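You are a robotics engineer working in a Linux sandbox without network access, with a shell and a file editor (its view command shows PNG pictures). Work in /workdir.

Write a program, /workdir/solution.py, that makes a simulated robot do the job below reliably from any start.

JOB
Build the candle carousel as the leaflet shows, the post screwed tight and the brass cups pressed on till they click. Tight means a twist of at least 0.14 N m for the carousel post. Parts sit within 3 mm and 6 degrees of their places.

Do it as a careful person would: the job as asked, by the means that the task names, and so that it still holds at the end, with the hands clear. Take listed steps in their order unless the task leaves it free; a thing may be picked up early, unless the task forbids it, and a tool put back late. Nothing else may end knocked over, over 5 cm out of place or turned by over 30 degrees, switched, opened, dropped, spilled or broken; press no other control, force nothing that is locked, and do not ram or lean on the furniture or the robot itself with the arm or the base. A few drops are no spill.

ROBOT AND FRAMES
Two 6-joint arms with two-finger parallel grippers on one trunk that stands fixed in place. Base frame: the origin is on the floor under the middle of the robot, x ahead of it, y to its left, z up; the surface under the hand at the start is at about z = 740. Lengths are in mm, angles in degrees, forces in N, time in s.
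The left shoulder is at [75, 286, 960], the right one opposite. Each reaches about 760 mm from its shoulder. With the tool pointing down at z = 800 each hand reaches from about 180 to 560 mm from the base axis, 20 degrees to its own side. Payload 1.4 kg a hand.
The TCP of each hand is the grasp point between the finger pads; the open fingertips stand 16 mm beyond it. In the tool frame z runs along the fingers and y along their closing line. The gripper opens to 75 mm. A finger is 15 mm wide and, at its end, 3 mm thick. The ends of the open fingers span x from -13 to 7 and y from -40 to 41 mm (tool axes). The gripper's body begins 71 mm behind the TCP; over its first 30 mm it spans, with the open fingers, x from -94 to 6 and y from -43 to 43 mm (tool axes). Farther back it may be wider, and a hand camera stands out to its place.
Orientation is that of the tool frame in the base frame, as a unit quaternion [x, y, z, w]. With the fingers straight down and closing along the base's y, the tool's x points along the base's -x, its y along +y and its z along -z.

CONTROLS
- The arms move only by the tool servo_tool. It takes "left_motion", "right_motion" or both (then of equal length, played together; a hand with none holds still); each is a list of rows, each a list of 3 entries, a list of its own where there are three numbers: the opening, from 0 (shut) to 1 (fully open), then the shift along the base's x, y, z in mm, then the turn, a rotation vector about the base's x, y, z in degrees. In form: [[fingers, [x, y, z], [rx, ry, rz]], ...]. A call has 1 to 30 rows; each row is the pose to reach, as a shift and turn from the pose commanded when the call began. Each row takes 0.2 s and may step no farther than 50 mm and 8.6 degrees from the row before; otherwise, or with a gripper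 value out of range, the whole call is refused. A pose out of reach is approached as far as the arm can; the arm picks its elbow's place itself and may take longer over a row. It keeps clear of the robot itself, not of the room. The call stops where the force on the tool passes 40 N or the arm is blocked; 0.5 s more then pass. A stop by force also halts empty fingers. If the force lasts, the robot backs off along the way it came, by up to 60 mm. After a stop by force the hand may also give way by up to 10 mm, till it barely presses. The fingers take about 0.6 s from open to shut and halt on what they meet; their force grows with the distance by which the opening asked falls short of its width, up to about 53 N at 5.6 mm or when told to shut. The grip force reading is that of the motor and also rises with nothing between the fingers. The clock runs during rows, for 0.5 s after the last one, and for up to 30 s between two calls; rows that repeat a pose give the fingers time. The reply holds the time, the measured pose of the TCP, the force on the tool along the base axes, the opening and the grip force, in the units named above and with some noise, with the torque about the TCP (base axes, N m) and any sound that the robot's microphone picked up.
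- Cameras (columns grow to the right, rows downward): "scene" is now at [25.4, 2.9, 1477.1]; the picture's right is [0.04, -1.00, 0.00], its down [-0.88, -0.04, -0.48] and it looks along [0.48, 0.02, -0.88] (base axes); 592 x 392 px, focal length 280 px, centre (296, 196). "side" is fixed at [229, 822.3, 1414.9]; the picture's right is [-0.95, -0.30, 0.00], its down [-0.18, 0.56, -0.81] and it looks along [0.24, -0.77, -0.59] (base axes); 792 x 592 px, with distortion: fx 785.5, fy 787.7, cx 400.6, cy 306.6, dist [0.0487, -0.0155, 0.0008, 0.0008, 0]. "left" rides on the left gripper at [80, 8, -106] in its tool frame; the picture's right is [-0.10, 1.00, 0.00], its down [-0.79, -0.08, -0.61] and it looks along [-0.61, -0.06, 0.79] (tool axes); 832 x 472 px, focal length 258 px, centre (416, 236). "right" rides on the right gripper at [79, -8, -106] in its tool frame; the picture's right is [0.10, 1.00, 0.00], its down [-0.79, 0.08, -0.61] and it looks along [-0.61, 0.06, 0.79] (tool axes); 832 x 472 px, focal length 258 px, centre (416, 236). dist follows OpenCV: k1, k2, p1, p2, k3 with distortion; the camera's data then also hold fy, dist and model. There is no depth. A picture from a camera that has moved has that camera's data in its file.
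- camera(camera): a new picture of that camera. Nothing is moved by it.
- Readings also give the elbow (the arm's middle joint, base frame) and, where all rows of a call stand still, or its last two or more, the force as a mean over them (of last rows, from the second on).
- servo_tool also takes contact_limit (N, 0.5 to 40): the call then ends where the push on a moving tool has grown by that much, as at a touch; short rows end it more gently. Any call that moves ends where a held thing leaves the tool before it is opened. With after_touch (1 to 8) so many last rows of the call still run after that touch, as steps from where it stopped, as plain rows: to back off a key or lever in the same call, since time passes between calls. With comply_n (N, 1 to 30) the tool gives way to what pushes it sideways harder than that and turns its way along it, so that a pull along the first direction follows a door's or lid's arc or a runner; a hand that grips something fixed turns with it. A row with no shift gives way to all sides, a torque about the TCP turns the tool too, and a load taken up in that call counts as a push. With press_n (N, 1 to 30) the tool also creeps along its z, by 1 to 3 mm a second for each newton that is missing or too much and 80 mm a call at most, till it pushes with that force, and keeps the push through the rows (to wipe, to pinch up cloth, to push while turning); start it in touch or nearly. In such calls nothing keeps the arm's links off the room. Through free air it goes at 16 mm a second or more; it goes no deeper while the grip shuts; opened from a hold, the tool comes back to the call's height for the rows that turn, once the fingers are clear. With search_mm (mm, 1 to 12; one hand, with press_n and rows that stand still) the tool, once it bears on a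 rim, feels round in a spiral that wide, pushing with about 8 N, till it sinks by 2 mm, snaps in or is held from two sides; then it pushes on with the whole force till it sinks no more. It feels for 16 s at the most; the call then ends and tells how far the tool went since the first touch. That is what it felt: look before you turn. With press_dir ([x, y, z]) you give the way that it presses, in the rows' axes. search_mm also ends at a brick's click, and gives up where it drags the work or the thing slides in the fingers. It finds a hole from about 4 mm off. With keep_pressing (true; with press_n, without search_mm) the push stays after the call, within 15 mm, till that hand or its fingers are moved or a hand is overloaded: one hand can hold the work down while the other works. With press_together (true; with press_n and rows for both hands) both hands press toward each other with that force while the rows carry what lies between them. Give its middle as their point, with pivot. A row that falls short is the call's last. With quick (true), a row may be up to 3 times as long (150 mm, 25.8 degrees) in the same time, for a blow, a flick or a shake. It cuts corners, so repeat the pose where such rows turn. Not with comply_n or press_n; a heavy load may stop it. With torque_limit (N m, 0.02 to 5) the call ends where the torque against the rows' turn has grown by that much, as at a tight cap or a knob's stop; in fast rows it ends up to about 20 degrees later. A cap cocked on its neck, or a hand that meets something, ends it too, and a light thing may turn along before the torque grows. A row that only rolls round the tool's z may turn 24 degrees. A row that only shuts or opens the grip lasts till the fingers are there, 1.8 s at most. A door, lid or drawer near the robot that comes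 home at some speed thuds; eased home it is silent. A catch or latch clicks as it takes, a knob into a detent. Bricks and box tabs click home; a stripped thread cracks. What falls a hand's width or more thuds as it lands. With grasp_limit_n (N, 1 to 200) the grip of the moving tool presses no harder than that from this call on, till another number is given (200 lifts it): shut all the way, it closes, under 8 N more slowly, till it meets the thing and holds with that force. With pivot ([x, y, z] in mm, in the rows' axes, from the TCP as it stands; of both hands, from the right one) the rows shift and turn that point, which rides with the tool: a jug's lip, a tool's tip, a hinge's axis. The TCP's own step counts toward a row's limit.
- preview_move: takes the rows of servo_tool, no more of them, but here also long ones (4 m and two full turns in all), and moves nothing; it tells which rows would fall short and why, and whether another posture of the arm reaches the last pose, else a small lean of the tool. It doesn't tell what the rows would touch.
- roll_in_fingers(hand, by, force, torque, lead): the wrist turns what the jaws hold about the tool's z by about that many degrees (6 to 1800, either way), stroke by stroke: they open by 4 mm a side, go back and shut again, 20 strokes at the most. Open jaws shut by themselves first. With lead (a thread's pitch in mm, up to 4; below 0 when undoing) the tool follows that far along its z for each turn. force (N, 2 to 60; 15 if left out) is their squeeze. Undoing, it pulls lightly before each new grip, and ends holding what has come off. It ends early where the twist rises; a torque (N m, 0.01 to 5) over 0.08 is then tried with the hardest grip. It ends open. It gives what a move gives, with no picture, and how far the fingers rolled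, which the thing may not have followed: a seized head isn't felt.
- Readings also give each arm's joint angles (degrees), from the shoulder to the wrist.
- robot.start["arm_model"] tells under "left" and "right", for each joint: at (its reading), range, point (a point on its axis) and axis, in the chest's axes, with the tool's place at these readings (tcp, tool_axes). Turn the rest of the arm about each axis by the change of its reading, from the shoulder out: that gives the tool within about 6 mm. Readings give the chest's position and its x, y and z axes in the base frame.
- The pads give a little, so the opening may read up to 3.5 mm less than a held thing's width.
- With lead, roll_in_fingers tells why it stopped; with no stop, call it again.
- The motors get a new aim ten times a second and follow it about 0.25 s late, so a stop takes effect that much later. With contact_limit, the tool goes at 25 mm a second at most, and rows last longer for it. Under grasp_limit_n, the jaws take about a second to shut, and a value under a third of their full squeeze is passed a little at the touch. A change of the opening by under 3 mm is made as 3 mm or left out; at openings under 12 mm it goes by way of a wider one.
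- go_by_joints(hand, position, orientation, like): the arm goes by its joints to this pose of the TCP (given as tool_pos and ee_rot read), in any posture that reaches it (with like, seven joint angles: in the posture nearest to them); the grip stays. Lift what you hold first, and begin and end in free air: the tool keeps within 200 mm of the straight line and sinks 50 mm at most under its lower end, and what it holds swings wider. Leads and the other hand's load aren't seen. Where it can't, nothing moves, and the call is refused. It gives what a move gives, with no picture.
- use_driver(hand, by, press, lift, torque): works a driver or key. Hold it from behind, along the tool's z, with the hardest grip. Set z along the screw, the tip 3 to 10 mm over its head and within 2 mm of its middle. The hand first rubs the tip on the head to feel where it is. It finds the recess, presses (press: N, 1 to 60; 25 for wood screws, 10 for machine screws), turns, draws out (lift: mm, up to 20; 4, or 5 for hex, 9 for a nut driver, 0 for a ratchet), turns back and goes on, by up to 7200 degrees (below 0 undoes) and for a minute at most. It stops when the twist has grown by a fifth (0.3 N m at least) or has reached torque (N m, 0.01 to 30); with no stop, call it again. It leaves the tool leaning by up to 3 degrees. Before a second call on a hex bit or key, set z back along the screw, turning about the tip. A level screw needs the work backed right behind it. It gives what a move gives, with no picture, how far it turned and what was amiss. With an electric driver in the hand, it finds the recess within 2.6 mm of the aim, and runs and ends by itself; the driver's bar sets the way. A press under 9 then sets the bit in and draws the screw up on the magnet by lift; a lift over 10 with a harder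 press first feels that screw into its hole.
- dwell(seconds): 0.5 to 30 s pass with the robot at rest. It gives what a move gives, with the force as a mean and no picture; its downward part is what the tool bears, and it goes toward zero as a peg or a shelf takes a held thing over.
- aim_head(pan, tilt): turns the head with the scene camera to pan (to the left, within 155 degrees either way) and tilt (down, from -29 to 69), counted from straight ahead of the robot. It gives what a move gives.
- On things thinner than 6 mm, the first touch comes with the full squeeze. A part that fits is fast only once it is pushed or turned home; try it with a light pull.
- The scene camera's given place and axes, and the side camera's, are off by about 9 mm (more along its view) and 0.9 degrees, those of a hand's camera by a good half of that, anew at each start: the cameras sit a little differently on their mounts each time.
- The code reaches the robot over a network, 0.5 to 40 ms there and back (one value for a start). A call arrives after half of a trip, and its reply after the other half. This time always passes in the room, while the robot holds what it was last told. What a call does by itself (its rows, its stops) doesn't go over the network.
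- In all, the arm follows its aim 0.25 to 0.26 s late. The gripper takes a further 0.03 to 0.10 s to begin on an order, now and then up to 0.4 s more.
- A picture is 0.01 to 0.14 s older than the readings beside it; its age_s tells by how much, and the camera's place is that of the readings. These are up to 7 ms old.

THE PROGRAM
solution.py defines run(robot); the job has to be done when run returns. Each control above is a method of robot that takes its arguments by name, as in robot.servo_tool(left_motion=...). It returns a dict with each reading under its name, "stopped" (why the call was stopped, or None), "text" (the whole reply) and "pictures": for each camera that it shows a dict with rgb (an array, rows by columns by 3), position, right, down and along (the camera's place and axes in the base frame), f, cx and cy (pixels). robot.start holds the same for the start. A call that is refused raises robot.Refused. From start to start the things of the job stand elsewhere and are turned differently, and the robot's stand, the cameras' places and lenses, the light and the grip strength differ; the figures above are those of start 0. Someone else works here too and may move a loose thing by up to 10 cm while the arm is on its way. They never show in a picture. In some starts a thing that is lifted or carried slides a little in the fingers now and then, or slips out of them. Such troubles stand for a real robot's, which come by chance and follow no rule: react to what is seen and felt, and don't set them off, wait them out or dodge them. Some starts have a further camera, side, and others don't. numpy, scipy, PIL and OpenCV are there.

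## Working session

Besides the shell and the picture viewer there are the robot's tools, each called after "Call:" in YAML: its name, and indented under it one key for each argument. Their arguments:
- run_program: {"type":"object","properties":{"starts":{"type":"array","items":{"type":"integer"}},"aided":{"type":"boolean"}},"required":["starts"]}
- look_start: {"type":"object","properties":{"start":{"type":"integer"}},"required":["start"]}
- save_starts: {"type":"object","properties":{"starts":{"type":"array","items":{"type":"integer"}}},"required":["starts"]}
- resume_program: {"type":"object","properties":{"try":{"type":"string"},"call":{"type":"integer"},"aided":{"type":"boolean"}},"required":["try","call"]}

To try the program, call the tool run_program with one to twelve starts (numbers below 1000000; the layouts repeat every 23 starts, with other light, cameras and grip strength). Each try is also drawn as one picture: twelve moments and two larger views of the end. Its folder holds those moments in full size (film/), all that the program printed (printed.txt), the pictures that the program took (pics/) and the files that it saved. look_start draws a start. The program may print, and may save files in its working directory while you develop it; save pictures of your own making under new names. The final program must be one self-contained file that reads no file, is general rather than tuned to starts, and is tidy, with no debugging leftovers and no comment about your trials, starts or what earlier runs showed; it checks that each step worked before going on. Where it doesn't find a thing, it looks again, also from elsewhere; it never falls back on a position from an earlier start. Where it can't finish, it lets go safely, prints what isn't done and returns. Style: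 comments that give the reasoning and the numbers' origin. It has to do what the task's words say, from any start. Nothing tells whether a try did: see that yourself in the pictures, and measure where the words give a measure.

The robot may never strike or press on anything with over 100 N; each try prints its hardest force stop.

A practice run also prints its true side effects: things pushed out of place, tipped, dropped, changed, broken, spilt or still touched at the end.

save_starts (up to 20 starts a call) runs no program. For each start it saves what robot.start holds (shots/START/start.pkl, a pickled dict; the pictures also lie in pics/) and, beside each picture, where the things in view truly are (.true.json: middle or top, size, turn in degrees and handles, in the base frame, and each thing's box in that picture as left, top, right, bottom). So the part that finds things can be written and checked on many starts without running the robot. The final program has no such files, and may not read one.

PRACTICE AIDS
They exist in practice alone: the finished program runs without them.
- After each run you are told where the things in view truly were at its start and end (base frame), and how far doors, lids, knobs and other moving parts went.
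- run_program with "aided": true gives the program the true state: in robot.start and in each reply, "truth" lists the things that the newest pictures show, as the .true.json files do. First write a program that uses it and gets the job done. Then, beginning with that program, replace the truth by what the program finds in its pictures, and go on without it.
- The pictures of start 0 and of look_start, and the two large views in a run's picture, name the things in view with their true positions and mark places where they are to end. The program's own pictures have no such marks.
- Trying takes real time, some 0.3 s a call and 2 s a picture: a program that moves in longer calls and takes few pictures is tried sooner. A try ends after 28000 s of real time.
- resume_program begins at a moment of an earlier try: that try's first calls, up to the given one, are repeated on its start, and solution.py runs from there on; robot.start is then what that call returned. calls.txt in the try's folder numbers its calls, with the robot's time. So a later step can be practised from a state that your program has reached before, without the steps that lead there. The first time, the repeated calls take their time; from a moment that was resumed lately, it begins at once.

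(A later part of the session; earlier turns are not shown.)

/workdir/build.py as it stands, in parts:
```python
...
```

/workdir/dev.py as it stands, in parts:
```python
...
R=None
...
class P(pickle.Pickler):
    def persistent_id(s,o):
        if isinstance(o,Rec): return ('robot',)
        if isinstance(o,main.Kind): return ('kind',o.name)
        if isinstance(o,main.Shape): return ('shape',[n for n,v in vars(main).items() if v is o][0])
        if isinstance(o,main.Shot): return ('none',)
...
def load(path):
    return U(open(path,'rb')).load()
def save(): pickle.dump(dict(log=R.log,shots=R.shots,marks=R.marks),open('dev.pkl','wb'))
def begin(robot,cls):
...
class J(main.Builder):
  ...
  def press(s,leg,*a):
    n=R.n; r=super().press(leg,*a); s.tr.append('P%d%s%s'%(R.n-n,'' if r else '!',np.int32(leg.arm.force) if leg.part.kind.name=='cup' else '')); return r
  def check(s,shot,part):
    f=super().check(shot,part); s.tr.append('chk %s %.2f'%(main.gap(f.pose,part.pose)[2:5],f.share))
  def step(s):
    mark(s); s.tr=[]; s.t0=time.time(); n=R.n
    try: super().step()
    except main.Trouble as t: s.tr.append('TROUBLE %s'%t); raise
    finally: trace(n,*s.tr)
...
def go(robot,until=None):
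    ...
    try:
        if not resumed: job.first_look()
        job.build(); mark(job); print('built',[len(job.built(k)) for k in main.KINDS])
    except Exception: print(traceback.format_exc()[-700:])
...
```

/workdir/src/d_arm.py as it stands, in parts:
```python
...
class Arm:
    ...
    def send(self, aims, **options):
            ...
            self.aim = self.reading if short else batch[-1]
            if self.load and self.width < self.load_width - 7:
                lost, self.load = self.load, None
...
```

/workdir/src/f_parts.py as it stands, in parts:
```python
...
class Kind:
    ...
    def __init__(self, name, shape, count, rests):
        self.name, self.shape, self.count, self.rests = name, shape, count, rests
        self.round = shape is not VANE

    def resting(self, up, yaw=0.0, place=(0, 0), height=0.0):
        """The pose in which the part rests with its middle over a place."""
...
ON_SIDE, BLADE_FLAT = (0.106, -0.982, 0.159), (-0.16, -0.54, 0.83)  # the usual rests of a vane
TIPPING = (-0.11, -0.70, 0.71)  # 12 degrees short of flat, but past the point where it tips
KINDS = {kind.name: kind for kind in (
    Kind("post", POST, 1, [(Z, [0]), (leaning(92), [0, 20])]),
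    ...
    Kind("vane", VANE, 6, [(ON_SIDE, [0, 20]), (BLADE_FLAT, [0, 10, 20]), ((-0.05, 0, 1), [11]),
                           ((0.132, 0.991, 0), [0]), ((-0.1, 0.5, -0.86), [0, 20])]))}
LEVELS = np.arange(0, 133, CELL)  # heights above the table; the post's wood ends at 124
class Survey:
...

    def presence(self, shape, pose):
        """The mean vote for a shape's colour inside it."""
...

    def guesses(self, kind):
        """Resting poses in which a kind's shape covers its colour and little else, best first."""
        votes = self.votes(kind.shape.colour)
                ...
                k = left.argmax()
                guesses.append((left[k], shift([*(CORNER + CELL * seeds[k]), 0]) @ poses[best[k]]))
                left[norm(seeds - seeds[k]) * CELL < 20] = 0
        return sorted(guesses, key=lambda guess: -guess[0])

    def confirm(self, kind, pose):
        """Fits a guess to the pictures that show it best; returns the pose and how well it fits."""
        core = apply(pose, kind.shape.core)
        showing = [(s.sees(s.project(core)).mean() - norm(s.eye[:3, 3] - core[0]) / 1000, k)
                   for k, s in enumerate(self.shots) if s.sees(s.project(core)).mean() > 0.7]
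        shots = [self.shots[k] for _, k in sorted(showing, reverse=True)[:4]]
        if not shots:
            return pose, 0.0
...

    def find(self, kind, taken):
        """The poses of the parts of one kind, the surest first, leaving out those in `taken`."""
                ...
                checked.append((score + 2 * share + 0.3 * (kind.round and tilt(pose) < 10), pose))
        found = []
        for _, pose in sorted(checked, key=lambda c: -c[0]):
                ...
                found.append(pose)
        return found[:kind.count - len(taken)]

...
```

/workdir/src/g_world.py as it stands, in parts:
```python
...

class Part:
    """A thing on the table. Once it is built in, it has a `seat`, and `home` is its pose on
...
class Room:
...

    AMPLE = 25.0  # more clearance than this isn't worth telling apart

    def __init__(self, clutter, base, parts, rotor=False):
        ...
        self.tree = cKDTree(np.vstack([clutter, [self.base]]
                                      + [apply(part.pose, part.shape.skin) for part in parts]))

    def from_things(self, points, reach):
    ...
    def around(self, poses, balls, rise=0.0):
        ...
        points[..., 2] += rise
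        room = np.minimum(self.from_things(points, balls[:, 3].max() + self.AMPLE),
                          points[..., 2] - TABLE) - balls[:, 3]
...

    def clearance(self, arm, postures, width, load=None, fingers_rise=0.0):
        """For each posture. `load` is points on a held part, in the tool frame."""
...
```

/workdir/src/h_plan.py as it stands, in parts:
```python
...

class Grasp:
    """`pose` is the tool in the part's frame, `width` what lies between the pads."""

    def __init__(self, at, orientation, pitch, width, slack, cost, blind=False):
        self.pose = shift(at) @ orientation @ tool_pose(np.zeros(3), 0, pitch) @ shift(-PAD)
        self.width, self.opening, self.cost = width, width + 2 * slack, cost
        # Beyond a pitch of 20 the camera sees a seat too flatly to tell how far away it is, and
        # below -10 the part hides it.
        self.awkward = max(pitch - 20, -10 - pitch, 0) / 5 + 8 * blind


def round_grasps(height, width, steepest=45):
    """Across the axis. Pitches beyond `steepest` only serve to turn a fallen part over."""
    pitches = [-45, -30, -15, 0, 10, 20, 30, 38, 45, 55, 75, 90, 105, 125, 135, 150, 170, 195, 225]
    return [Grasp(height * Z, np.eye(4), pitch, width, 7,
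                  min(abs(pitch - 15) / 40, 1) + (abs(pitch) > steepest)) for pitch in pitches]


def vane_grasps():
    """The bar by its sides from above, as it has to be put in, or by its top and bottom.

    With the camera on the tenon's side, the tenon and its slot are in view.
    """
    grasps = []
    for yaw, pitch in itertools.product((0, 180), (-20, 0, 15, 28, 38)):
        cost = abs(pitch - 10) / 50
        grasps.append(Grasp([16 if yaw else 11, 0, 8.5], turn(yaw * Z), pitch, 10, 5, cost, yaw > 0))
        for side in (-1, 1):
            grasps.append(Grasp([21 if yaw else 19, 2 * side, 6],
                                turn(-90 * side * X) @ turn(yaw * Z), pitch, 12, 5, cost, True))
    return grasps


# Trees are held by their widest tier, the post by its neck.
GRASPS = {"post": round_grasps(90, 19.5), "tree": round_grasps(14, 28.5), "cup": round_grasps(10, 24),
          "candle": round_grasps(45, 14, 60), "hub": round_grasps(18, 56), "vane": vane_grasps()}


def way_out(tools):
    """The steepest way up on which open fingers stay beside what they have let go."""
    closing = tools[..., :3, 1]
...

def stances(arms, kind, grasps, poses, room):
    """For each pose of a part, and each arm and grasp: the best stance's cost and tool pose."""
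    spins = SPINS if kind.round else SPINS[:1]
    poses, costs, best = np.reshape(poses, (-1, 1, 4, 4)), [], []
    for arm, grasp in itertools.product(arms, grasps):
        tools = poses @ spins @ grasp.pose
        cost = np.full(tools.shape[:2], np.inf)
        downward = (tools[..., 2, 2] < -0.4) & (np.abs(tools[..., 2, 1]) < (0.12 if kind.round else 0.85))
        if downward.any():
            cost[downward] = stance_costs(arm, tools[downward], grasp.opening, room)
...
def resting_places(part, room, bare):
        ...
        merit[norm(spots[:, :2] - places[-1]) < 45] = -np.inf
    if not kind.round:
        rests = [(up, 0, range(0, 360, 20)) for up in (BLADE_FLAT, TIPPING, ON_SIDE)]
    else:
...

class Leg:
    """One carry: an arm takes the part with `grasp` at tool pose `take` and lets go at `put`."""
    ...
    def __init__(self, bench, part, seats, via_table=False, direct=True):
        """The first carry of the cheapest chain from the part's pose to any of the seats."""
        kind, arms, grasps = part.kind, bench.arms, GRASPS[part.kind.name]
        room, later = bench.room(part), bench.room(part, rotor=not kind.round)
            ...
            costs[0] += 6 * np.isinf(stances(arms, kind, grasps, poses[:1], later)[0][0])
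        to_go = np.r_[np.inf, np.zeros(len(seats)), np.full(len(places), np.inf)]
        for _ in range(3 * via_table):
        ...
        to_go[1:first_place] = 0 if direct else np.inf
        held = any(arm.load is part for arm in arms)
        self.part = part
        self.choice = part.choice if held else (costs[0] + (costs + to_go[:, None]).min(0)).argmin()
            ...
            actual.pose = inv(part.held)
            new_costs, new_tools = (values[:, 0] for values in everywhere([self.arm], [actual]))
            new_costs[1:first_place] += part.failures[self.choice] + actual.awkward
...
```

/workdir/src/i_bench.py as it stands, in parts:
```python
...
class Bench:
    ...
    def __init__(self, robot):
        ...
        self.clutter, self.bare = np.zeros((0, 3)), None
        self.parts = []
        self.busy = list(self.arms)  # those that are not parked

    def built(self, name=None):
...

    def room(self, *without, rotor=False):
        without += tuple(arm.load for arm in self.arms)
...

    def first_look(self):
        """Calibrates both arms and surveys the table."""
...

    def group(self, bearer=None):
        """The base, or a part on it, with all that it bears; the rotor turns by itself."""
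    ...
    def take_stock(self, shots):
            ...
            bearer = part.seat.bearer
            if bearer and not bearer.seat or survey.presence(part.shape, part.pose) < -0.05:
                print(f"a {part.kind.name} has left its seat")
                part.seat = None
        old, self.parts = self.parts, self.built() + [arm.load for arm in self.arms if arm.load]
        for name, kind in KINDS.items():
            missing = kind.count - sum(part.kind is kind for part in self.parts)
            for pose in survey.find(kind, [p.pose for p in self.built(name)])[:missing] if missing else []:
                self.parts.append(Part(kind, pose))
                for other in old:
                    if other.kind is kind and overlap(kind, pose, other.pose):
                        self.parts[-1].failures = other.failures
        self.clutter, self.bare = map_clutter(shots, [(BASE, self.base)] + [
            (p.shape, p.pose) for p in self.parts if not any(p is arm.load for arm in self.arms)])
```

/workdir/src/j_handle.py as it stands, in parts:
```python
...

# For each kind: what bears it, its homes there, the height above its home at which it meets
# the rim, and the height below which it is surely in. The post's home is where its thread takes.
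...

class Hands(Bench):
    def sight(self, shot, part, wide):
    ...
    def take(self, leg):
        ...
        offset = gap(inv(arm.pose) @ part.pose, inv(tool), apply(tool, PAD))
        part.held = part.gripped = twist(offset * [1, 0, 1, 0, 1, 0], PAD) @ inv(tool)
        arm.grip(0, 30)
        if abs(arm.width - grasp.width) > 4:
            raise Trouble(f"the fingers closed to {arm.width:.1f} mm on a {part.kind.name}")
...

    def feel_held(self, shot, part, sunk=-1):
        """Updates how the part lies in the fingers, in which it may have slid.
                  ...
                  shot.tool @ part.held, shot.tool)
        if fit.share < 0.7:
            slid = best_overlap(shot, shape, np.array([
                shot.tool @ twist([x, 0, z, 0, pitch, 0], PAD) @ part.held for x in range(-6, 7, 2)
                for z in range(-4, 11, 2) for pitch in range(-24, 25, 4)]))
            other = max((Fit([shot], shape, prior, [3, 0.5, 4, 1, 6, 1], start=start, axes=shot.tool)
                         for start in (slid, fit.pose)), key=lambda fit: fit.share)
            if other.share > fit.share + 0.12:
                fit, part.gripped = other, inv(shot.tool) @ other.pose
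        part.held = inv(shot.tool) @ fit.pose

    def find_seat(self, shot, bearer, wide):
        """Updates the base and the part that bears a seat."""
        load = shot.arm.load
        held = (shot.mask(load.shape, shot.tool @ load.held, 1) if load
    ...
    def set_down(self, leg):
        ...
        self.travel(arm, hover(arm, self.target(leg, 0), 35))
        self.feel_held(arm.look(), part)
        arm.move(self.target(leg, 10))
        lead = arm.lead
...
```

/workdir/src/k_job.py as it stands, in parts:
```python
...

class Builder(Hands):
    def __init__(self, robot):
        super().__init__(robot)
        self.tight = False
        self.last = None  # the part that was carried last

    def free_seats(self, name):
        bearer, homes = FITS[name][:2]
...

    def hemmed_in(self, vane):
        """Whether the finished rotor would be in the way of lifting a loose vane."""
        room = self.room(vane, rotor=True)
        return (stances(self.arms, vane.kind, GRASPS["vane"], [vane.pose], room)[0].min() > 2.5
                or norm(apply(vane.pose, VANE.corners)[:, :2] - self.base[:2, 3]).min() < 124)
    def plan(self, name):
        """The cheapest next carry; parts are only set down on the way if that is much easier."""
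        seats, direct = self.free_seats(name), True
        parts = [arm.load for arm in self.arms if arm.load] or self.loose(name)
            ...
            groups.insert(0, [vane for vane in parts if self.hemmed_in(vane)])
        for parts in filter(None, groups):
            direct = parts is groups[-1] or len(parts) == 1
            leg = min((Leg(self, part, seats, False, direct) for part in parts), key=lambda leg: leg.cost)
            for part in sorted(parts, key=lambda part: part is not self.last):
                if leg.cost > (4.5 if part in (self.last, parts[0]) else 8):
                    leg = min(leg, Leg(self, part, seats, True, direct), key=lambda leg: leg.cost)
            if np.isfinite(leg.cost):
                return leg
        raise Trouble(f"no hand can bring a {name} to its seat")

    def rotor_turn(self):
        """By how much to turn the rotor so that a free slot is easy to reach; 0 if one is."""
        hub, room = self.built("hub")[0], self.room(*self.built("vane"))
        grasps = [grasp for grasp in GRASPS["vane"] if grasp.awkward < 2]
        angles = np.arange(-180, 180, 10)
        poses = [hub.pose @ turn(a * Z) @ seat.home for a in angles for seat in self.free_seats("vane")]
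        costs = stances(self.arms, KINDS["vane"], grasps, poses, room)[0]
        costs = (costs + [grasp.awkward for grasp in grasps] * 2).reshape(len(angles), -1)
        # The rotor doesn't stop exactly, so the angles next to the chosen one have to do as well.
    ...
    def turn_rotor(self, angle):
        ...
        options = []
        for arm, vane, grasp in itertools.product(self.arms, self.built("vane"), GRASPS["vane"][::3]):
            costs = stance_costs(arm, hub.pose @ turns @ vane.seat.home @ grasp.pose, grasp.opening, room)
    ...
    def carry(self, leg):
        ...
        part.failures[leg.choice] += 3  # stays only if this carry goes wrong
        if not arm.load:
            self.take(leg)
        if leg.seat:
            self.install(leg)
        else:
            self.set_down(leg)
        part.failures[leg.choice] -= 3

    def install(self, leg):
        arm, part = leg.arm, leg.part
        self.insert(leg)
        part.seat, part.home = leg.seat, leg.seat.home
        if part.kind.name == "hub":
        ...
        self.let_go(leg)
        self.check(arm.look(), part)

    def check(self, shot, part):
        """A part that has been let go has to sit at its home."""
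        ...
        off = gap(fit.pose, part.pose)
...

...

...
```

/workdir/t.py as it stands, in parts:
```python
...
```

```bash
cd /workdir; python - <<'E'
from main import *
com=np.array([36.1,0,5.1]); out=[]
for r in range(24,90,3):
    best=min((com@u-(VANE.corners@u).min(),p) for p in np.arange(-25,25,.1) for u in [np.array([np.sin(np.radians(p)),-np.sin(np.radians(r))*np.cos(np.radians(p)),np.cos(np.radians(r))*np.cos(np.radians(p))])])
    out.append('%d:%.2f'%(r,best[0]))
print(' '.join(out))
E
cat runs/024_start3/trace.txt 2>/dev/null | cut -c1-200 | head -20; tail -c 1500 runs/024_start3/printed.txt
```

```text
24:11.55 27:11.15 30:10.70 33:10.70 36:10.65 39:10.58 42:10.64 45:10.75 48:10.81 51:10.86 54:10.86 57:10.83 60:10.76 63:10.69 66:10.65 69:10.57 72:10.46 75:10.35 78:10.19 81:10.03 84:10.19 87:10.30
154 hub l 5 =2.2 1s 1.2,-2.2,45.4 -1.3,0.7,18.9 1.8,-1.9,6.3 1.8,-2.3,-2.1 chk [-0.5 -0.4 -0.5] 0.98
175 vane l 9 =2.7 1s 1.3,1.8,47.5 0.5,0.9,23.4 0.1,-0.4,3.8 0.0,-0.2,0.3 chk [-0.1  1.   2.8] 0.71
195 vane l 9 =2.9 1s 3.9,1.2,46.9 -2.0,-0.3,19.9 -0.0,0.3,9.0 -0.4,0.4,-0.1 chk [ 0.7  3.1 -0.8] 0.73
215 vane l 22 >13.1 7s
231 vane l 4 >13.1 7s
246 vane l 7 >11.5 7s
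262 vane l 6 >5.6 2s
278 vane r 21 =3.4 0s -0.2,1.2,42.1 0.9,-0.8,21.2 -6.1,4.1,12.2 4.1,-1.7,12.8 -0.5,0.5,4.2 -0.7,0.8,-0.7 chk [-0.2 -1.7 -3.8] 1.00
305 vane l 4 >13.9 5s
324 vane r 16 >10.8 4s
Trouble: no clear way for the right arm
365 stock [385.3 -40.5] po0 tr4 cu4 ca4 hu0 va3 []
365 vane r 16 >10.5 2s
Trouble: no clear way for the right arm
```

```bash
cd /workdir; python - <<'E'
from ed import *
between('h_plan.py','class Grasp:','def way_out','''class Grasp:
    """`pose` is the tool in the part's frame, `width` what lies between the pads.

    `awkward` is what it costs to put the part into its seat this way. A `loose` grasp doesn't
    meet the part's faces squarely, so the part may turn in it.
    """

    def __init__(self, at, orientation, pitch, width, slack, cost, awkward=0.0, loose=False):
        self.pose = shift(at) @ orientation @ tool_pose(np.zeros(3), 0, pitch) @ shift(-PAD)
        self.width, self.opening, self.cost, self.loose = width, width + 2 * slack, cost, loose
        # Beyond a pitch of 20 the camera sees a seat too flatly to tell how far away it is, and
        # below -10 the part hides it.
        self.awkward = awkward + max(pitch - 20, -10 - pitch, 0) / 5


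def round_grasps(height, width, steepest=45):
    """Across the axis. Pitches beyond `steepest` only serve to turn a fallen part over."""
    pitches = [-45, -30, -15, 0, 10, 20, 30, 38, 45, 55, 75, 90, 105, 125, 135, 150, 170, 195, 225]
    return [Grasp(height * Z, np.eye(4), pitch, width, 7,
                  min(abs(pitch - 15) / 40, 1) + (abs(pitch) > steepest)) for pitch in pitches]


def vane_grasps():
    """Grasps from several sides of the vane's length, each facing either way at several pitches.

    The first ones hold the bar by its sides with the camera over the tenon, and only they put
    it in. A far vane is only reached by a leaning hand, which has to take it as it can.
    """
    holds = [(0, (11, 0, 8.5), 10, 0), (90, (20, -2, 6), 12, 0), (180, (21, 0, 3.5), 10, 1),
             (270, (20, 2, 6), 12, 1),  # the bar's four faces
             (-13, (22, 0, 8), 11, 3), (13, (22, 0, 8), 11, 3),
             (77, (20, -2, 6), 13, 3), (103, (20, -2, 6), 13, 3),  # the bar, a little askew
             (30, (46, -1, 8), 22, 3), (55, (46, -1, 8), 21, 3), (210, (46, 1, 4), 22, 3),  # the blade's edges
             (120, (68, -5, 3), 2.4, 3)]  # the blade's faces
    return [Grasp(np.add(at, 5 * X * (yaw > side == 0)), turn(side * X) @ turn(yaw * Z), pitch, width, 5,
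                  cost + abs(pitch - 10) / 50, np.inf if side else yaw / 20, cost > 1)
            for side, at, width, cost in holds for yaw in (0, 180)
            for pitch in (-35, -20, 0, 15, 26, 38)]


# Trees are held by their widest tier, the post by its neck.
GRASPS = {"post": round_grasps(90, 19.5), "tree": round_grasps(14, 28.5), "cup": round_grasps(10, 24),
          "candle": round_grasps(45, 14, 60), "hub": round_grasps(18, 56), "vane": vane_grasps()}


''')
sub('f_parts.py','''TIPPING = (-0.11, -0.70, 0.71)  # 12 degrees short of flat, but past the point where it tips
''','''UPSIDE_DOWN = (-0.1, 0.5, -0.86)
# Attitudes from which a vane that is let go tips into the first two, by its centre of mass.
TIPS_ON_SIDE, TIPS_FLAT = (0.14, -0.96, -0.26), (-0.13, -0.62, 0.77)
''')
sub('f_parts.py','''((-0.1, 0.5, -0.86), [0, 20])''','''(UPSIDE_DOWN, [0, 20])''')
between('h_plan.py','''    if not kind.round:
        rests = [(up''','''class Leg''','''    # Each entry: which way is up, at what height, the risk, and the entry that it settles into.
    if kind.round:
        releases = [(Z, 0, 0, 0)]
        if tilt(part.pose) > 20:
            releases.append((kind.rests[1][0], 0, 1, 1))
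    else:
        releases = [(BLADE_FLAT, 0, 0, 0), (TIPS_FLAT, 0, 0.3, 0), (ON_SIDE, 0, 0, 2)]
        if part.pose[2, 1] > 0.3:
            releases.append((TIPS_ON_SIDE, 20, 1, 2))  # high enough for the hand to lie level
    poses, risks, settles, firsts = [], [], [], []
    for up, height, risk, into in releases:
        firsts.append(len(poses))
        own = [kind.resting(up, yaw, place, height) for place in places
               for yaw in ([0] if up is Z else range(0, 360, 20))]
        poses, risks = poses + own, risks + [risk] * len(own)
        settles += range(firsts[into], firsts[into] + len(own))
    poses, settles = np.array(poses), np.array(settles)
    points = np.c_[kind.shape.core, np.ones(len(kind.shape.core))] @ poses[:, :3].swapaxes(1, 2)
    free = np.minimum(room.from_things(points, 30), norm(points[..., :2] - room.base[:2]) - 100)
    free = free.min(1) - 3
    cells = np.clip(np.int32((points[..., :2] - CORNER) / CELL), 0, np.subtract(GRID, 1))
    good = (free > 8) & bare[cells[..., 0], cells[..., 1]].all(1)
    good &= good[settles]
    return poses[good], (risks + ramp(free, 20, 8))[good], (np.cumsum(good) - 1)[settles[good]]


''')
sub('h_plan.py','''def stances(arms, kind, grasps, poses, room):
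    """For each pose of a part, and each arm and grasp: the best stance's cost and tool pose."""''','''def stances(ways, kind, poses, room, wanted=None):
    """For each pose of a part and each way (arm, grasp): the best stance's cost and tool pose."""''')
sub('h_plan.py','''    for arm, grasp in itertools.product(arms, grasps):
        tools = poses @ spins''','''    for k, (arm, grasp) in enumerate(ways):
        tools = poses @ spins''')
sub('h_plan.py','''        downward = (tools[..., 2, 2] < -0.4) & (np.abs(tools[..., 2, 1]) < (0.12 if kind.round else 0.85))
        if downward.any():''','''        downward = (tools[..., 2, 2] < -0.2) & (np.abs(tools[..., 2, 1]) < (0.12 if kind.round else 1))
        if downward.any() and (wanted is None or wanted[k]):''')
between('h_plan.py','''        kind, arms, grasps = part.kind, bench.arms''','''        to_go = np.r_''','''        kind, ways = part.kind, bench.ways(part.kind.name)
        held = any(arm.load is part for arm in bench.arms)
        room, later = bench.room(part), bench.room(part, rotor=not kind.round)
        places, risks, settles = resting_places(part, later, bench.bare) if via_table else ([], 0, [])
        poses = [part.pose, *(seat.pose for seat in seats), *places]
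        first_place = 1 + len(seats)

        def everywhere(ways):
            near = stances(ways, kind, poses[:first_place], room)
            wanted = [not grasp.loose or held or np.isfinite(cost)
                      for (_, grasp), cost in zip(ways, near[0][0])]
            return map(np.concatenate, zip(near, stances(ways, kind, places, later, wanted)))

        costs, tools = everywhere(ways)
        costs[:first_place] += part.failures
        costs[1:first_place] += [grasp.awkward for _, grasp in ways]
        if bench.built("vane"):
            costs[0] += 6 * np.isinf(stances(ways, kind, poses[:1], later)[0][0])
''')
sub('h_plan.py','''        held = any(arm.load is part for arm in arms)
''','')
sub('h_plan.py','''self.arms[self.choice // len(grasps)], grasps[self.choice % len(grasps)]'''[5:],'''ways[self.choice]''')
sub('h_plan.py','''everywhere([self.arm], [actual])''','''everywhere([(self.arm, actual)])''')
sub('i_bench.py','''    def room(self,''','''    def ways(self, name):
        return list(itertools.product(self.arms, GRASPS[name]))

    def room(self,''')
sub('k_job.py','''stances(self.arms, vane.kind, GRASPS["vane"], [vane.pose], room)''','''stances(self.ways("vane"), vane.kind, [vane.pose], room)''')
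sub('k_job.py','''        grasps = [grasp for grasp in GRASPS["vane"] if grasp.awkward < 2]
''','''        ways = [(arm, grasp) for arm, grasp in self.ways("vane") if grasp.awkward < 2]
''')
sub('k_job.py','''stances(self.arms, KINDS["vane"], grasps, poses, room)[0]''','''stances(ways, KINDS["vane"], poses, room)[0]''')
sub('k_job.py','''[grasp.awkward for grasp in grasps] * 2)''','''[grasp.awkward for _, grasp in ways])''')
sub('k_job.py','''GRASPS["vane"][::3]''','''GRASPS["vane"][:12]''')
s=open('t.py').read().replace("stances(j.arms,v.kind,GRASPS['vane'],","stances(j.ways('vane'),v.kind,").replace("'leg %.1f'%l.cost","'leg %.1f'%l.cost,l.arm.name,l.choice%144//12,l.choice%12"); open('t.py','w').write(s[:s.index('cProfile.run')])
E
python build.py; export OMP_NUM_THREADS=1 OPENBLAS_NUM_THREADS=1; python t.py
```

```text
0Traceback (most recent call last):
  File "/workdir/t.py", line 11, in <module>
    t=time.time(); l=Leg(j,v,j.free_seats('vane'),True)
                     ~~~^^^^^^^^^^^^^^^^^^^^^^^^^^^^^^^
  File "/workdir/main.py", line 1282, in __init__
    costs[:first_place] += part.failures
ValueError: operands could not be broadcast together with shapes (7,288) (60,) (7,288) 
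```

```bash
cd /workdir; python - <<'E'
s=open('dev.py').read()
s=s.replace("    return U(open(path,'rb')).load()\n","""    j=U(open(path,'rb')).load(); j.__dict__.setdefault('last',None)
    for p in j.parts:
        if len(p.failures)!=2*len(main.GRASPS[p.kind.name]): p.failures=np.zeros(2*len(main.GRASPS[p.kind.name]))
    return j
""")
open('dev.py','w').write(s)
E
export OMP_NUM_THREADS=1 OPENBLAS_NUM_THREADS=1; python t.py
```

```text
0
   (243,33,744) yaw 62 up [ 0.1 -1.   0.2] 31 0.3 20 0.4 leg 6.7 right 1 3 9.9s
   (645,133,743) yaw -127 up [ 0.2 -1.   0.2] 9 1.8 2 2.8 leg 12.8 left 11 3 7.0s
   (331,243,744) yaw 169 up [ 0.1 -1.   0.1] 11 0.3 11 0.3 leg 9.1 left 1 9 6.7s
   (555,342,747) yaw 63 up [ 0.1 -1.   0.2] 6 0.5 6 0.5 leg 9.5 left 1 4 8.4s
   (443,197,752) yaw -61 up [-0.2 -0.5  0.8] 16 0.9 4 2.0 leg 8.7 right 1 7 10.8s
   (591,194,747) yaw 80 up [ 0.1  1.  -0.2] 0 inf 0 inf leg inf left 0 0 9.2s
5
   (280,-79,744) yaw 117 up [ 0.1 -1.   0.2] 40 0.2 28 0.4 leg 9.3 right 1 3 10.6s
   (496,147,744) yaw 161 up [ 0.1 -1.   0.2] 14 0.4 5 1.6 leg 11.6 left 1 9 6.3s
   (687,312,745) yaw -171 up [ 0.1 -1.   0.2] 6 0.6 6 0.6 leg 12.2 left 1 11 4.9s
   (551,143,745) yaw 59 up [ 0.1 -1.   0.2] 8 2.0 3 2.1 leg 12.4 left 9 2 6.9s
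   (258,302,745) yaw -27 up [ 0.1 -1.   0.2] 19 0.4 17 0.4 leg 11.9 left 1 1 8.8s
   (423,272,763) yaw 99 up [-0.1 -0.   1. ] 27 0.2 24 0.2 leg 8.9 left 0 9 7.5s
2
   (658,35,744) yaw 167 up [ 0.1 -1.   0.2] 3 1.0 3 1.0 leg 10.0 left 1 11 9.3s
   (317,9,744) yaw 161 up [ 0.1 -1.   0.2] 17 0.4 3 0.8 leg 6.9 right 1 2 10.8s
   (281,144,745) yaw 22 up [ 0.1 -1.   0.2] 32 0.3 22 0.3 leg 6.5 right 1 2 13.8s
   (465,228,745) yaw 167 up [ 0.1 -1.   0.2] 12 0.5 12 0.5 leg 8.8 left 1 8 10.6s
   (647,282,745) yaw -3 up [ 0.1 -1.   0.2] 1 2.0 1 2.0 leg 12.4 left 11 5 8.2s
   (601,212,744) yaw -28 up [ 0.1 -1.   0.2] 6 0.4 6 0.4 leg 8.5 left 1 5 6.3s
6
   (381,76,744) yaw -15 up [ 0.1 -1.   0.2] 24 0.6 11 2.0 leg 6.8 right 1 3 8.4s
   (230,123,744) yaw 41 up [ 0.1 -1.   0.2] 25 0.7 20 0.7 leg 7.7 left 1 10 6.9s
   (643,93,742) yaw -96 up [ 0.2 -0.9  0.3] 4 1.8 0 inf leg 12.3 left 11 2 8.7s
   (609,230,747) yaw 67 up [ 0.1 -1.   0.2] 5 2.1 5 2.1 leg 10.0 left 9 2 8.1s
   (546,192,747) yaw 72 up [ 0.1 -1.   0.2] 4 2.3 4 2.3 leg 10.2 left 9 8 9.3s
   (489,152,763) yaw 90 up [-0.1 -0.   1. ] 18 0.2 15 0.2 leg 6.2 left 0 9 6.7s
4
   (291,57,744) yaw -84 up [ 0.1 -1.   0.2] 30 0.3 21 0.3 leg 8.9 right 1 9 8.5s
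   (416,380,744) yaw -3 up [ 0.1 -1.   0.2] 14 0.3 14 0.3 leg 9.1 left 1 2 7.4s
   (356,315,745) yaw 132 up [ 0.1 -1.   0.2] 25 0.3 25 0.3 leg 9.0 left 1 9 8.6s
   (578,393,747) yaw 104 up [ 0.1 -1.   0.2] 9 1.8 9 1.8 leg 9.8 left 6 3 6.3s
   (486,273,764) yaw -89 up [-0.1 -0.1  1. ] 38 0.3 21 0.3 leg 3.9 left 0 4 10.5s
   (540,237,741) yaw -23 up [ 0.2 -1.   0.2] 6 1.0 5 2.2 leg 9.8 left 1 2 7.9s
```

```bash
cd /workdir; python - <<'E'
from ed import *
sub('g_world.py','''for part in parts]))
''','''for part in parts]),
                            balanced_tree=False)
''')
sub('g_world.py','''    AMPLE = 25.0 ''','''    AMPLE = 18.0 ''')
between('g_world.py','''        room = np.minimum(self.from_things(points, balls''','''    def clearance''','''        room = np.minimum(points[..., 2] - TABLE - balls[:, 3], self.AMPLE).min(-1)
        for radius in np.unique(balls[:, 3]):
            room = np.minimum(room, self.from_things(points[..., balls[:, 3] == radius, :],
                                                     radius + self.AMPLE).min(-1) - radius)
        return room

''')
between('k_job.py','''        for parts in filter(None, groups):''','''        raise Trouble(f"no hand can bring''','''        for parts in filter(None, groups):
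            direct = parts is groups[-1] or len(parts) == 1
            leg = min((Leg(self, part, seats, False, direct) for part in parts), key=lambda leg: leg.cost)
            # The nearest parts go first, which makes room for setting down the others.
            for part in sorted(parts, key=lambda part: part.failures.sum() * 100
                               + part.pose[0, 3] * (part is not self.last)):
                if leg.cost > 4.5:
                    leg = min(leg, Leg(self, part, seats, True, direct), key=lambda leg: leg.cost)
                if leg.cost < 16:
                    break
            if np.isfinite(leg.cost):
                return leg
''')
sub('k_job.py','seats, direct = self.free_seats(name), True','seats = self.free_seats(name)')
s=open('t.py').read().replace('(0,5,2,6,4)','(0,)'); s+='''cProfile.run("Leg(j,v,j.free_seats('vane'),True)",'/tmp/p'); pstats.Stats('/tmp/p').sort_stats('tottime').print_stats(5)'''; open('t.py','w').write(s)
E
python build.py; export OMP_NUM_THREADS=1 OPENBLAS_NUM_THREADS=1; python t.py | grep -v '^$' | cut -c1-130; python see.py 25 0 | tail -3; python see.py 25 5 | tail -2; python see.py 25 0 $(python see.py 25 0 | tail -2 | cut -d' ' -f1) z=2.5
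```

```text
0
   (243,33,744) yaw 62 up [ 0.1 -1.   0.2] 31 0.3 20 0.4 leg 6.7 right 1 3 8.8s
   (645,133,743) yaw -127 up [ 0.2 -1.   0.2] 9 1.8 2 2.8 leg 12.8 left 11 3 4.9s
   (331,243,744) yaw 169 up [ 0.1 -1.   0.1] 11 0.3 11 0.3 leg 9.1 left 1 9 5.0s
   (555,342,747) yaw 63 up [ 0.1 -1.   0.2] 6 0.5 6 0.5 leg 9.5 left 1 4 4.9s
   (443,197,752) yaw -61 up [-0.2 -0.5  0.8] 16 0.9 4 2.0 leg 8.7 right 1 7 5.5s
   (591,194,747) yaw 80 up [ 0.1  1.  -0.2] 0 inf 0 inf leg inf left 0 0 8.8s
Mon Dec 28 18:24:40 2026    /tmp/p
         2825727 function calls in 8.287 seconds
   Ordered by: internal time
   List reduced from 191 to 5 due to restriction <5>
   ncalls  tottime  percall  cumtime  percall filename:lineno(function)
     4034    3.609    0.001    4.228    0.001 /workdir/main.py:1096(from_things)
    53508    0.484    0.000    0.484    0.000 {method 'reduce' of 'numpy.ufunc' objects}
      880    0.329    0.000    0.872    0.001 /workdir/main.py:526(link_poses)
838 r install BASE 0.86/782 [-0.3  0.   0.9  0.  -0.1  0.1] CUP 0.85/66 [-0.1 -1.   0.8 -1.3 -0.   0.2]
840 r take CUP 0.99/71 [-0.7  1.5  1.5  0.   0.1 -0. ]
843 r take CUP 0.00/77 [ 0.  0.  0. -0.  0. -0.]
947 r observe CUP 0.37/38 [-0.2  0.1  0.  -0.3  0.1 -0. ] CUP 0.39/36 [ 0.9  1.2 -1.  11.4 -7.  -0.2] BASE 0.52/861 [ 1.1 -2.  -0.1 -0.2  0.  -0.3]
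949 r observe CUP 0.54/35 [ 0.3  0.  -0.2  0.6 -0.4 -0. ] CUP 0.50/36 [ 1.2  1.9 -1.   2.2 -1.4 -0. ] BASE 0.52/870 [ 0.3 -0.   0.3  0.3  0.  -0.1]
```

View /workdir/v/a.png

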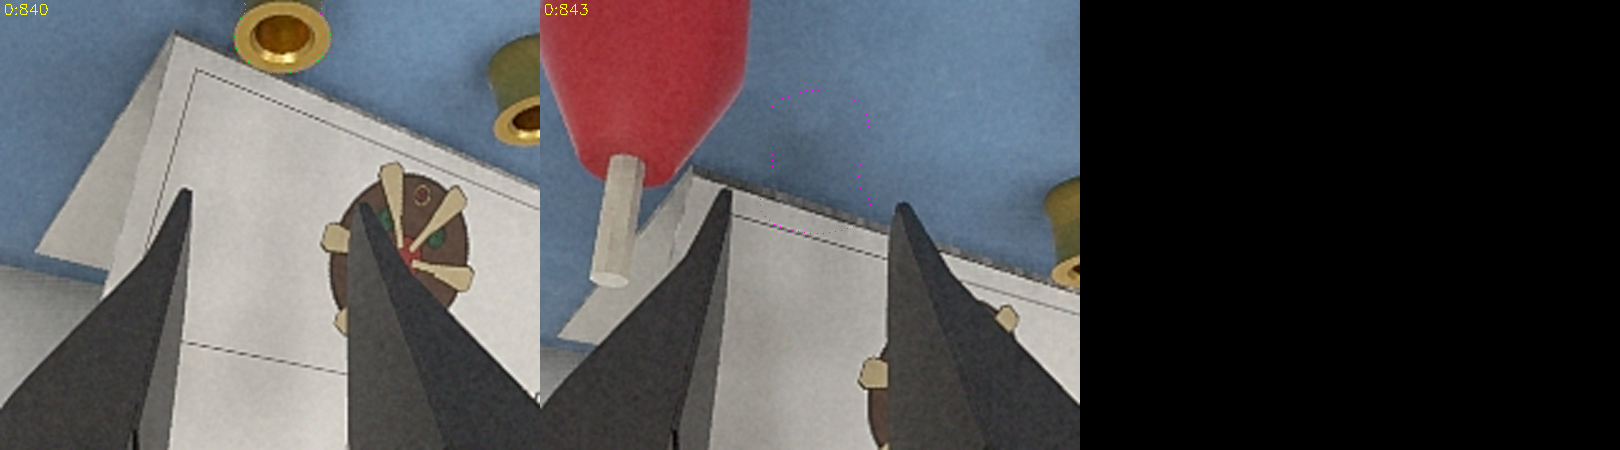

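```bash
cd /workdir; python - <<'E'
from ed import *
# ---- survey
between('f_parts.py','    def presence(self','    def guesses','''    def showing(self, shape, pose):
        """The pictures that have a shape in view, the best first."""
        core = apply(pose, shape.core)
        merits = [(s.sees(s.project(core)).mean(), norm(s.eye[:3, 3] - core[0])) for s in self.shots]
        return [self.shots[k] for k in np.argsort([far / 1000 - seen for seen, far in merits])
                if merits[k][0] > 0.7]

    def presence(self, shape, pose):
        """The best pictures' vote for a shape's colour inside it; 0 if none has it in view."""
        votes = []
        for shot in self.showing(shape, pose)[:5]:
            uv = shot.project(apply(pose, shape.core))[None]
            own, table = (sample(shot.colour(name), uv).mean() for name in (shape.colour, "table"))
            votes.append(own - table - (1 - own - table) / 3)
        return np.mean(votes) if votes else 0.0

''')
sub('f_parts.py','''                guesses.append((left[k], shift([*(CORNER + CELL * seeds[k]), 0]) @ poses[best[k]]))
''','''                guesses.append((left[k], rest < kind.usual,
                                shift([*(CORNER + CELL * seeds[k]), 0]) @ poses[best[k]]))
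''')
sub('f_parts.py','''        return sorted(guesses, key=lambda guess: -guess[0])
''','''        return sorted(guesses, key=lambda guess: -guess[0] - guess[1])
''')
sub('f_parts.py','''        """Resting poses in which a kind's shape covers its colour and little else, best first."""''',
'''        """Resting poses in which a kind's shape covers its colour and little else, best first:
        (score, whether it is a usual rest, pose)."""''')
between('f_parts.py','''        core = apply(pose, kind.shape.core)
        showing =''','''        if not shots:''','''        shots = self.showing(kind.shape, pose)[:4]
''')
between('f_parts.py','    def find(self, kind','        found = []','''    def find(self, kind, taken, seats, fallen):
        """The poses of the parts of one kind, the surest first, leaving out those in `taken`.

        A hub, cup or vane looks much the same upside down, but is hardly so unless one has
        `fallen`. A part that has slipped from the fingers may also be in one of the free `seats`.
        """
        checked, bonus = [], 0.2 if fallen else 1.0
        in_seats = [(1.5 * self.presence(kind.shape, pose), True, pose) for pose in seats * fallen]
        for score, usual, pose in in_seats + self.guesses(kind):
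            rival = max([c[0] for c in checked if overlap(kind, pose, c[1])] + [0])
            if (score > 0.55 and rival < score + bonus * usual + 1.9
                    and not any(overlap(kind, pose, other) for other in taken)):
                pose, share = self.confirm(kind, pose)
                if share > 0.45:
                    checked.append((score + 2 * share + bonus * usual, pose))
''')
sub('f_parts.py','''        self.round = shape is not VANE
''','''        self.round = shape is not VANE
        self.usual = 1 if self.round else 3  # how many of the rests occur without a fall
''')
# ---- bench
between('i_bench.py','    def first_look(self):','    def group(self','''    def overview(self, arm, round_):
        """One hand's pictures of the table, each round from slightly different places."""
        aside = [*polar(25 * (round_ > 0), 137 * round_), 0]
        return self.pictures(arm, [view_posture(arm, (np.add(position, aside), yaw, pitch))
                                   for position, yaw, pitch in TABLE_VIEWS])

    def first_look(self, round_):
        """Calibrates both arms and surveys the table."""
        shots = []
        for arm in self.arms:
            arm.errors, arm.mounts = Arm.TYPICAL, []
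            own = self.overview(arm, round_)
            find_mount(arm, own)
            shots += [arm.place(shot) for shot in own]
            shots += self.pictures(arm, views_of(arm, spot_base(shots)[:3, 3], 5 + round_ % 3))
        self.base = calibrate(self.arms, shots)
        self.take_stock(shots)

    def look_again(self, round_):
        shots = []
        for arm in sorted(self.arms, key=lambda arm: arm not in self.busy):
            shots += self.overview(arm, round_)
        self.find_base(shots)
        self.take_stock(shots)

''')
between('i_bench.py','''            if bearer and not bearer.seat or''','''        self.clutter, self.bare = map''','''            if bearer and not bearer.seat or survey.presence(part.shape, part.pose) < -0.05:
                print(f"a {part.kind.name} has left its seat")
                part.seat = None
                self.fallen.add(part.kind.name)
        old, self.parts = self.parts, self.built() + [arm.load for arm in self.arms if arm.load]
        for name, kind in KINDS.items():
            missing = kind.count - sum(part.kind is kind for part in self.parts)
            found = survey.find(kind, [part.pose for part in self.built(name)],
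                                [seat.pose for seat in self.free_seats(name)],
                                name in self.fallen) if missing else []
            for pose in found[:missing]:
                self.parts.append(Part(kind, pose))
                for other in old:
                    if other.kind is kind and overlap(kind, pose, other.pose):
                        self.parts[-1].failures = other.failures
''')
sub('f_parts.py','return found[:kind.count - len(taken)]','return found')
sub('i_bench.py','''        self.parts = []
''','''        self.parts = []
        self.fallen = set()  # the kinds of which a part may have fallen
''')
s=open('src/k_job.py').read(); i=s.index('    def free_seats'); j=s.index('    def hemmed_in'); fs=s[i:j]; open('src/k_job.py','w').write(s[:i]+s[j:])
sub('i_bench.py','    def ways(self',fs+'    def ways(self')
s=open('src/j_handle.py').read(); i=s.index('# For each kind: what bears it'); j=s.index('class Hands'); fs=s[i:j]; open('src/j_handle.py','w').write(s[:i]+s[j:])
sub('g_world.py','class Part:',fs+'class Part:')
# ---- handling
sub('j_handle.py','''        part.held = part.gripped = twist(offset * [1, 0, 1, 0, 1, 0], PAD) @ inv(tool)
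        arm.grip(0, 30)
        if abs(arm.width - grasp.width) > 4:''','''        part.held = part.gripped = twist(offset * [1, 0, 1, 0, 1, 0], PAD) @ inv(tool)
        arm.grip(0, 15 if grasp.loose else 30)
        if abs(arm.width - grasp.width) > 4 + 2 * grasp.loose or arm.width < 1:''')
sub('j_handle.py','''    def feel_held(self, shot, part, sunk=-1):''','''    def feel_held(self, shot, part, sunk=-1, loose=False):''')
between('j_handle.py','''        if fit.share < 0.7:
            slid''','''        part.held = inv(shot.tool) @ fit.pose''','''        if fit.share < 0.7:
            slips = [twist([x, 0, z, 0, pitch, 0], PAD) for x in range(-6, 7, 2)
                     for z in range(-4, 11, 2) for pitch in range(-24, 25, 4)]
            if loose:
                slips += [turn([roll, pitch, yaw], PAD) for roll in range(-30, 31, 6)
                          for pitch in range(-24, 25, 4) for yaw in range(-16, 17, 4)]
            slid = best_overlap(shot, shape, shot.tool @ np.array(slips) @ part.held)
            spread = [3, 2, 4, 12, 8, 8] if loose else [3, 0.5, 4, 1, 6, 1]
            other = max((Fit([shot], shape, prior, spread, start=start, axes=shot.tool)
                         for start in (slid, fit.pose)), key=lambda fit: fit.share)
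            if other.share > fit.share + 0.12:
                fit, part.gripped = other, inv(shot.tool) @ other.pose
''')
sub('j_handle.py','''        self.feel_held(arm.look(), part)
''','''        self.feel_held(arm.look(), part, loose=leg.grasp.loose)
''')
sub('d_arm.py','''            if self.load and self.width < self.load_width - 7:''','''            if self.load and self.width < max(self.load_width - 7, self.load_width / 3):''')
# ---- job
between('k_job.py','''        if not arm.load:
            self.take(leg)''','''    def install''','''        if not arm.load:
            self.take(leg)
        fallen = self.fallen.copy()
        self.fallen.add(part.kind.name)
        if not leg.seat:
            self.set_down(leg)
        elif not self.install(leg):
            return
        part.failures[leg.choice] -= 3
        self.fallen = fallen

''')
sub('k_job.py','''        self.check(arm.look(), part)
''','''        return self.check(arm.look(), part)
''')
between('k_job.py','''        if fit.share < 0.35 or off[2]''','''    def retreat''','''        if fit.share > 0.35 and off[2] < 2.8 and norm(off[3:5]) < 7:
            return True
        part.seat, part.pose = None, fit.pose
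        if fit.share < 0.6:
            raise Trouble(f"a {part.kind.name} is not in its seat")
        return False

''')
sub('k_job.py','''        """A part that has been let go has to sit at its home."""''','''        """Whether a part that has been let go sits at its home; if not, it counts as loose."""''')
between('k_job.py','    def build(self):',None,'''    def build(self):
        """Works till a last look confirms that all is built, or till it gets no further."""
        troubles, most, idle, sure = 0, 0, 0, False
        while idle < PATIENCE:
            try:
                if not sure:
                    self.retreat()
                    if self.bare is None:
                        self.first_look(troubles)
                    else:
                        self.look_again(troubles)
                    if not self.next_kind():
                        return
                self.step()
                sure = bool(self.next_kind())
            except (Trouble, self.refused) as trouble:
                print("Trouble:", trouble)
                troubles, idle, sure = troubles + 1, idle + 2, False
            most, idle = (len(self.built()), 0) if len(self.built()) > most else (most, idle + 1)

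    def stand_back(self):
        """Sets down what is still held, and takes both hands away."""
        for arm in sorted(self.arms, key=lambda arm: not arm.load):
            try:
                if arm.load:
                    self.retreat()
                    self.set_down(Leg(self, arm.load, [], True))
                self.park(arm)
            except (Trouble, self.refused) as trouble:
                print("Trouble:", trouble)


def run(robot):
    builder = Builder(robot)
    try:
        builder.build()
    finally:
        builder.stand_back()
    lacking = [f"{kind.count - len(builder.built(name))} x {name}" for name, kind in KINDS.items()
               if len(builder.built(name)) < kind.count] + ["tightening the post"] * (not builder.tight)
    print("Not done: " + ", ".join(lacking) if lacking else "The carousel is built.")
''')
sub('k_job.py','''class Builder(Hands):
    def __init__(self, robot):
        super().__init__(robot)
''','''PATIENCE = 36  # steps without a further part built in; a step that goes wrong counts thrice


class Builder(Hands):
    def __init__(self, robot):
        super().__init__(robot)
        self.refused = robot.Refused
''')
sub('k_job.py','''        """Stops pushing, frees fingers that hold no part, and rises out of whatever is near."""
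        for arm in self.busy:
''','''        """Stops pushing, frees fingers that hold no part, and rises out of whatever is near."""
        for arm in self.busy if self.parts else []:
''')
s=open('dev.py').read()
s=s.replace("j.__dict__.setdefault('last',None)","j.__dict__.setdefault('last',None); j.__dict__.setdefault('fallen',set()); j.refused=R.Refused if R else None")
s=s.replace("        if isinstance(o,Rec): return ('robot',)\n","        if isinstance(o,Rec): return ('robot',)\n        if R and o is R.Refused: return ('none',)\n")
s=s.replace("""    f=super().check(shot,part); s.tr.append('chk %s %.2f'%(main.gap(f.pose,part.pose)[2:5],f.share))
""","""    p=part.pose
    try: return super().check(shot,part)
    finally: f=shot.rec['fits'][-1]; s.tr.append('chk %s %.2f%s'%(main.gap(f['pose'],f['prior'])[2:5],f['share'],'' if part.seat else ' LOOSE'))
  def turn_rotor(s,a):
    h=s.built('hub')[0]; p=h.pose; r=super().turn_rotor(a); s.tr.append('turn %d %s got %.0f'%(a,r,main.gap(h.pose,p)[5])); return r
  def retreat(s):
    if not getattr(s,'skip',0): super().retreat()
  def look_again(s,r):
    if not s.__dict__.pop('skip',0): super().look_again(r)
  def take(s,leg):
    try: super().take(leg)
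    finally: s.tr.append('w%.1f'%leg.arm.width)
""")
s=s.replace("""        if not resumed: job.first_look()
        job.build(); mark(job);""","""        job.skip=resumed; job.build(); mark(job); job.stand_back();""")
s=s.replace("s.tr.append('P%d%s%s'%(R.n-n,'' if r else '!',np.int32(leg.arm.force) if leg.part.kind.name=='cup' else ''))","s.tr+=['P%d%s%d'%(R.n-n,' ' if r else '! ',leg.arm.force[2])]*(R.n>n)")
s=s.replace("    except main.Trouble as t: s.tr.append('TROUBLE %s'%t); raise","    except Exception as t: s.tr.append('TROUBLE %s'%t); raise")
open('dev.py','w').write(s)
E
python build.py; rm only.txt; export OMP_NUM_THREADS=1 OPENBLAS_NUM_THREADS=1; cat > sv.py <<'E'
"development only: python sv.py RUN START N [from]: redoes the survey that ended at call N"
from off import *
import see,sys
def shots_of(run,k,n,j,first=None):
    D=see.opened(run,k); S=[s for s in D['shots'] if s['n']<=n]; out=[]
    while S and S[-1]['tag']=='pictures' and S[-1]['n']>(first or -1): out.insert(0,S.pop())
    res=[]
    for s in out:
        a=j.arms[s['arm']=='right']; x=see.shot(s); x.arm=a; x.rec=s
        c=json.load(open(s['file'][:-3]+'json')); x.reading=camera_pose(c)@inv(a.given_mount); res.append(a.place(x))
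    return res
import json
if __name__=='__main__':
    run,k,n=sys.argv[1:4]; j=ck(run,k,n); S=shots_of(run,k,int(n),j); t=time.time(); j.take_stock(S); print(len(S),'%.1fs'%(time.time()-t))
    for p in j.parts: print(p.kind.name,'built' if p.seat else '',desc(p.pose))
    plot(j)
E
python sv.py 25 0 50 | grep -v 'tree\|candle'; python vp.py 25:4 & python vp.py 25:6; wait
```

```text
24 24.2s
post  (496,-144,740) yaw -3 up [ 0. -0.  1.]
cup  (348,-176,740) yaw -0 up [0. 0. 1.]
cup  (256,-283,740) yaw -2 up [0. 0. 1.]
cup  (625,-65,740) yaw -0 up [ 0. -0.  1.]
cup  (638,-153,740) yaw 1 up [0. 0. 1.]
hub  (419,335,738) yaw 1 up [ 0. -0.  1.]
vane  (243,33,744) yaw 62 up [ 0.1 -1.   0.2]
vane  (645,133,743) yaw -127 up [ 0.2 -1.   0.2]
vane  (331,243,744) yaw 169 up [ 0.1 -1.   0.1]
vane  (555,342,747) yaw 63 up [ 0.1 -1.   0.2]
vane  (443,197,752) yaw -61 up [-0.2 -0.5  0.8]
vane  (589,193,756) yaw 74 up [-0.  -0.8  0.6]
6 [470 -96] por5=2.1 trr3=2.5 trr3=2.7 trr3=2.7 trr2=5.1 cur4=2.2 cur4=2.2 cur6=4.5 cur7>5.2 cur5=2.4 car5=2.1 car5=2.1 car5=2.1 car5=2.2 hur5=2.2 v2l134>12.3 v2r16>6.8 v2r4=3.7 v1l22>8.0 v1r4=4.3 T30 v0r19>8.8 v0r4=4.1 T60 v5l9>6.4 v5r4=3.9 T60 v4l116>10.5 v4r4=4.0 T60 v3l110>10.4 v3r4=4.1 162s
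4 [475  54] por6=4.4 trl3=2.5 trr5>5.0 trl3=2.8 trr2=5.2 trr7>6.0 trl3=3.4 cul4=2.2 cur4=2.2 cur4=2.3 cur6>4.8 cul5=2.3 car5=2.1 car5=2.1 car5>4.3 cal4=2.1 car5>4.3 cal5=2.1 hul5=2.1 v4l4=3.9 v0r21>9.2 v0r9>6.3 v0l4=4.0 T40 v2l21>9.2 v2r15>6.6 v2l4=4.0 T60 v1l15>8.0 v1l4=4.6 T60 v5l111>10.1 v5l4=4.0 T60 v3l75>10.2 v3l4=4.1 181s
```

```bash
cd /workdir; export OMP_NUM_THREADS=1 OPENBLAS_NUM_THREADS=1; cat > t2.py <<'E'
from sv import *
import vw,cProfile,pstats
j=ck(25,0,50); S=shots_of(25,0,50,j); t=time.time(); sv=Survey(S); print('survey',time.time()-t); K=KINDS['vane']; t=time.time(); G=sv.guesses(K); print('guess',time.time()-t)
ims=[]
for sc,us,p in G:
    if norm(apply(p,VANE.middle)[:2]-[612,233])<30:
        t=time.time(); q,sh=sv.confirm(K,p); print('%.2f'%sc,us,desc(p),'->',desc(q),'%.2f'%sh,'%.1fs'%(time.time()-t))
p=K.resting(ON_SIDE,79,(612,233)); q,sh=sv.confirm(K,p); print(desc(p),desc(q),sh)
for s in sv.showing(VANE,p)[:4]: ims.append(see.draw(s,[(VANE,p)],(60,50),3,at=apply(p,VANE.middle)))
vw.montage(ims,4,'v/a.png')
E
python t2.py
```

```text
survey 14.750866651535034
guess 1.7971603870391846
0.87 True (621,273,745) yaw -115 up [ 0.1 -1.   0.2] -> (623,276,747) yaw -115 up [ 0.1 -1.   0.3] 0.33 0.1s
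0.83 True (585,198,762) yaw 69 up [-0.2 -0.5  0.8] -> (589,193,756) yaw 74 up [-0.  -0.8  0.6] 0.73 0.1s
0.77 True (613,253,745) yaw -115 up [ 0.1 -1.   0.2] -> (609,251,747) yaw -113 up [ 0.1 -1.   0.2] 0.26 0.0s
0.67 True (598,264,762) yaw -99 up [-0.2 -0.5  0.8] -> (597,263,764) yaw -99 up [-0.2 -0.6  0.7] 0.22 0.0s
0.64 True (576,196,764) yaw 64 up [-0.  0.  1.] -> (583,195,760) yaw 72 up [ 0.  -0.3  1. ] 0.46 0.0s
0.64 True (592,217,762) yaw 61 up [-0.2 -0.5  0.8] -> (591,210,757) yaw 65 up [-0.  -0.4  0.9] 0.29 0.1s
0.52 True (588,216,764) yaw 64 up [-0.  0.  1.] -> (590,214,760) yaw 69 up [ 0.  -0.2  1. ] 0.26 0.1s
0.89 False (595,193,746) yaw 80 up [0.1 1.  0. ] -> (591,194,747) yaw 80 up [ 0.1  1.  -0.2] 0.86 0.1s
0.83 False (593,189,756) yaw 77 up [-0.1  0.5 -0.9] -> (592,190,755) yaw 75 up [-0.1  0.4 -0.9] 0.49 0.1s
0.69 False (595,211,756) yaw 69 up [-0.1  0.5 -0.9] -> (596,208,755) yaw 71 up [-0.1  0.5 -0.9] 0.37 0.1s
(609,189,745) yaw 84 up [ 0.1 -1.   0.2] (603,192,746) yaw 80 up [ 0.1 -1.   0.2] 0.9771055809284631
```

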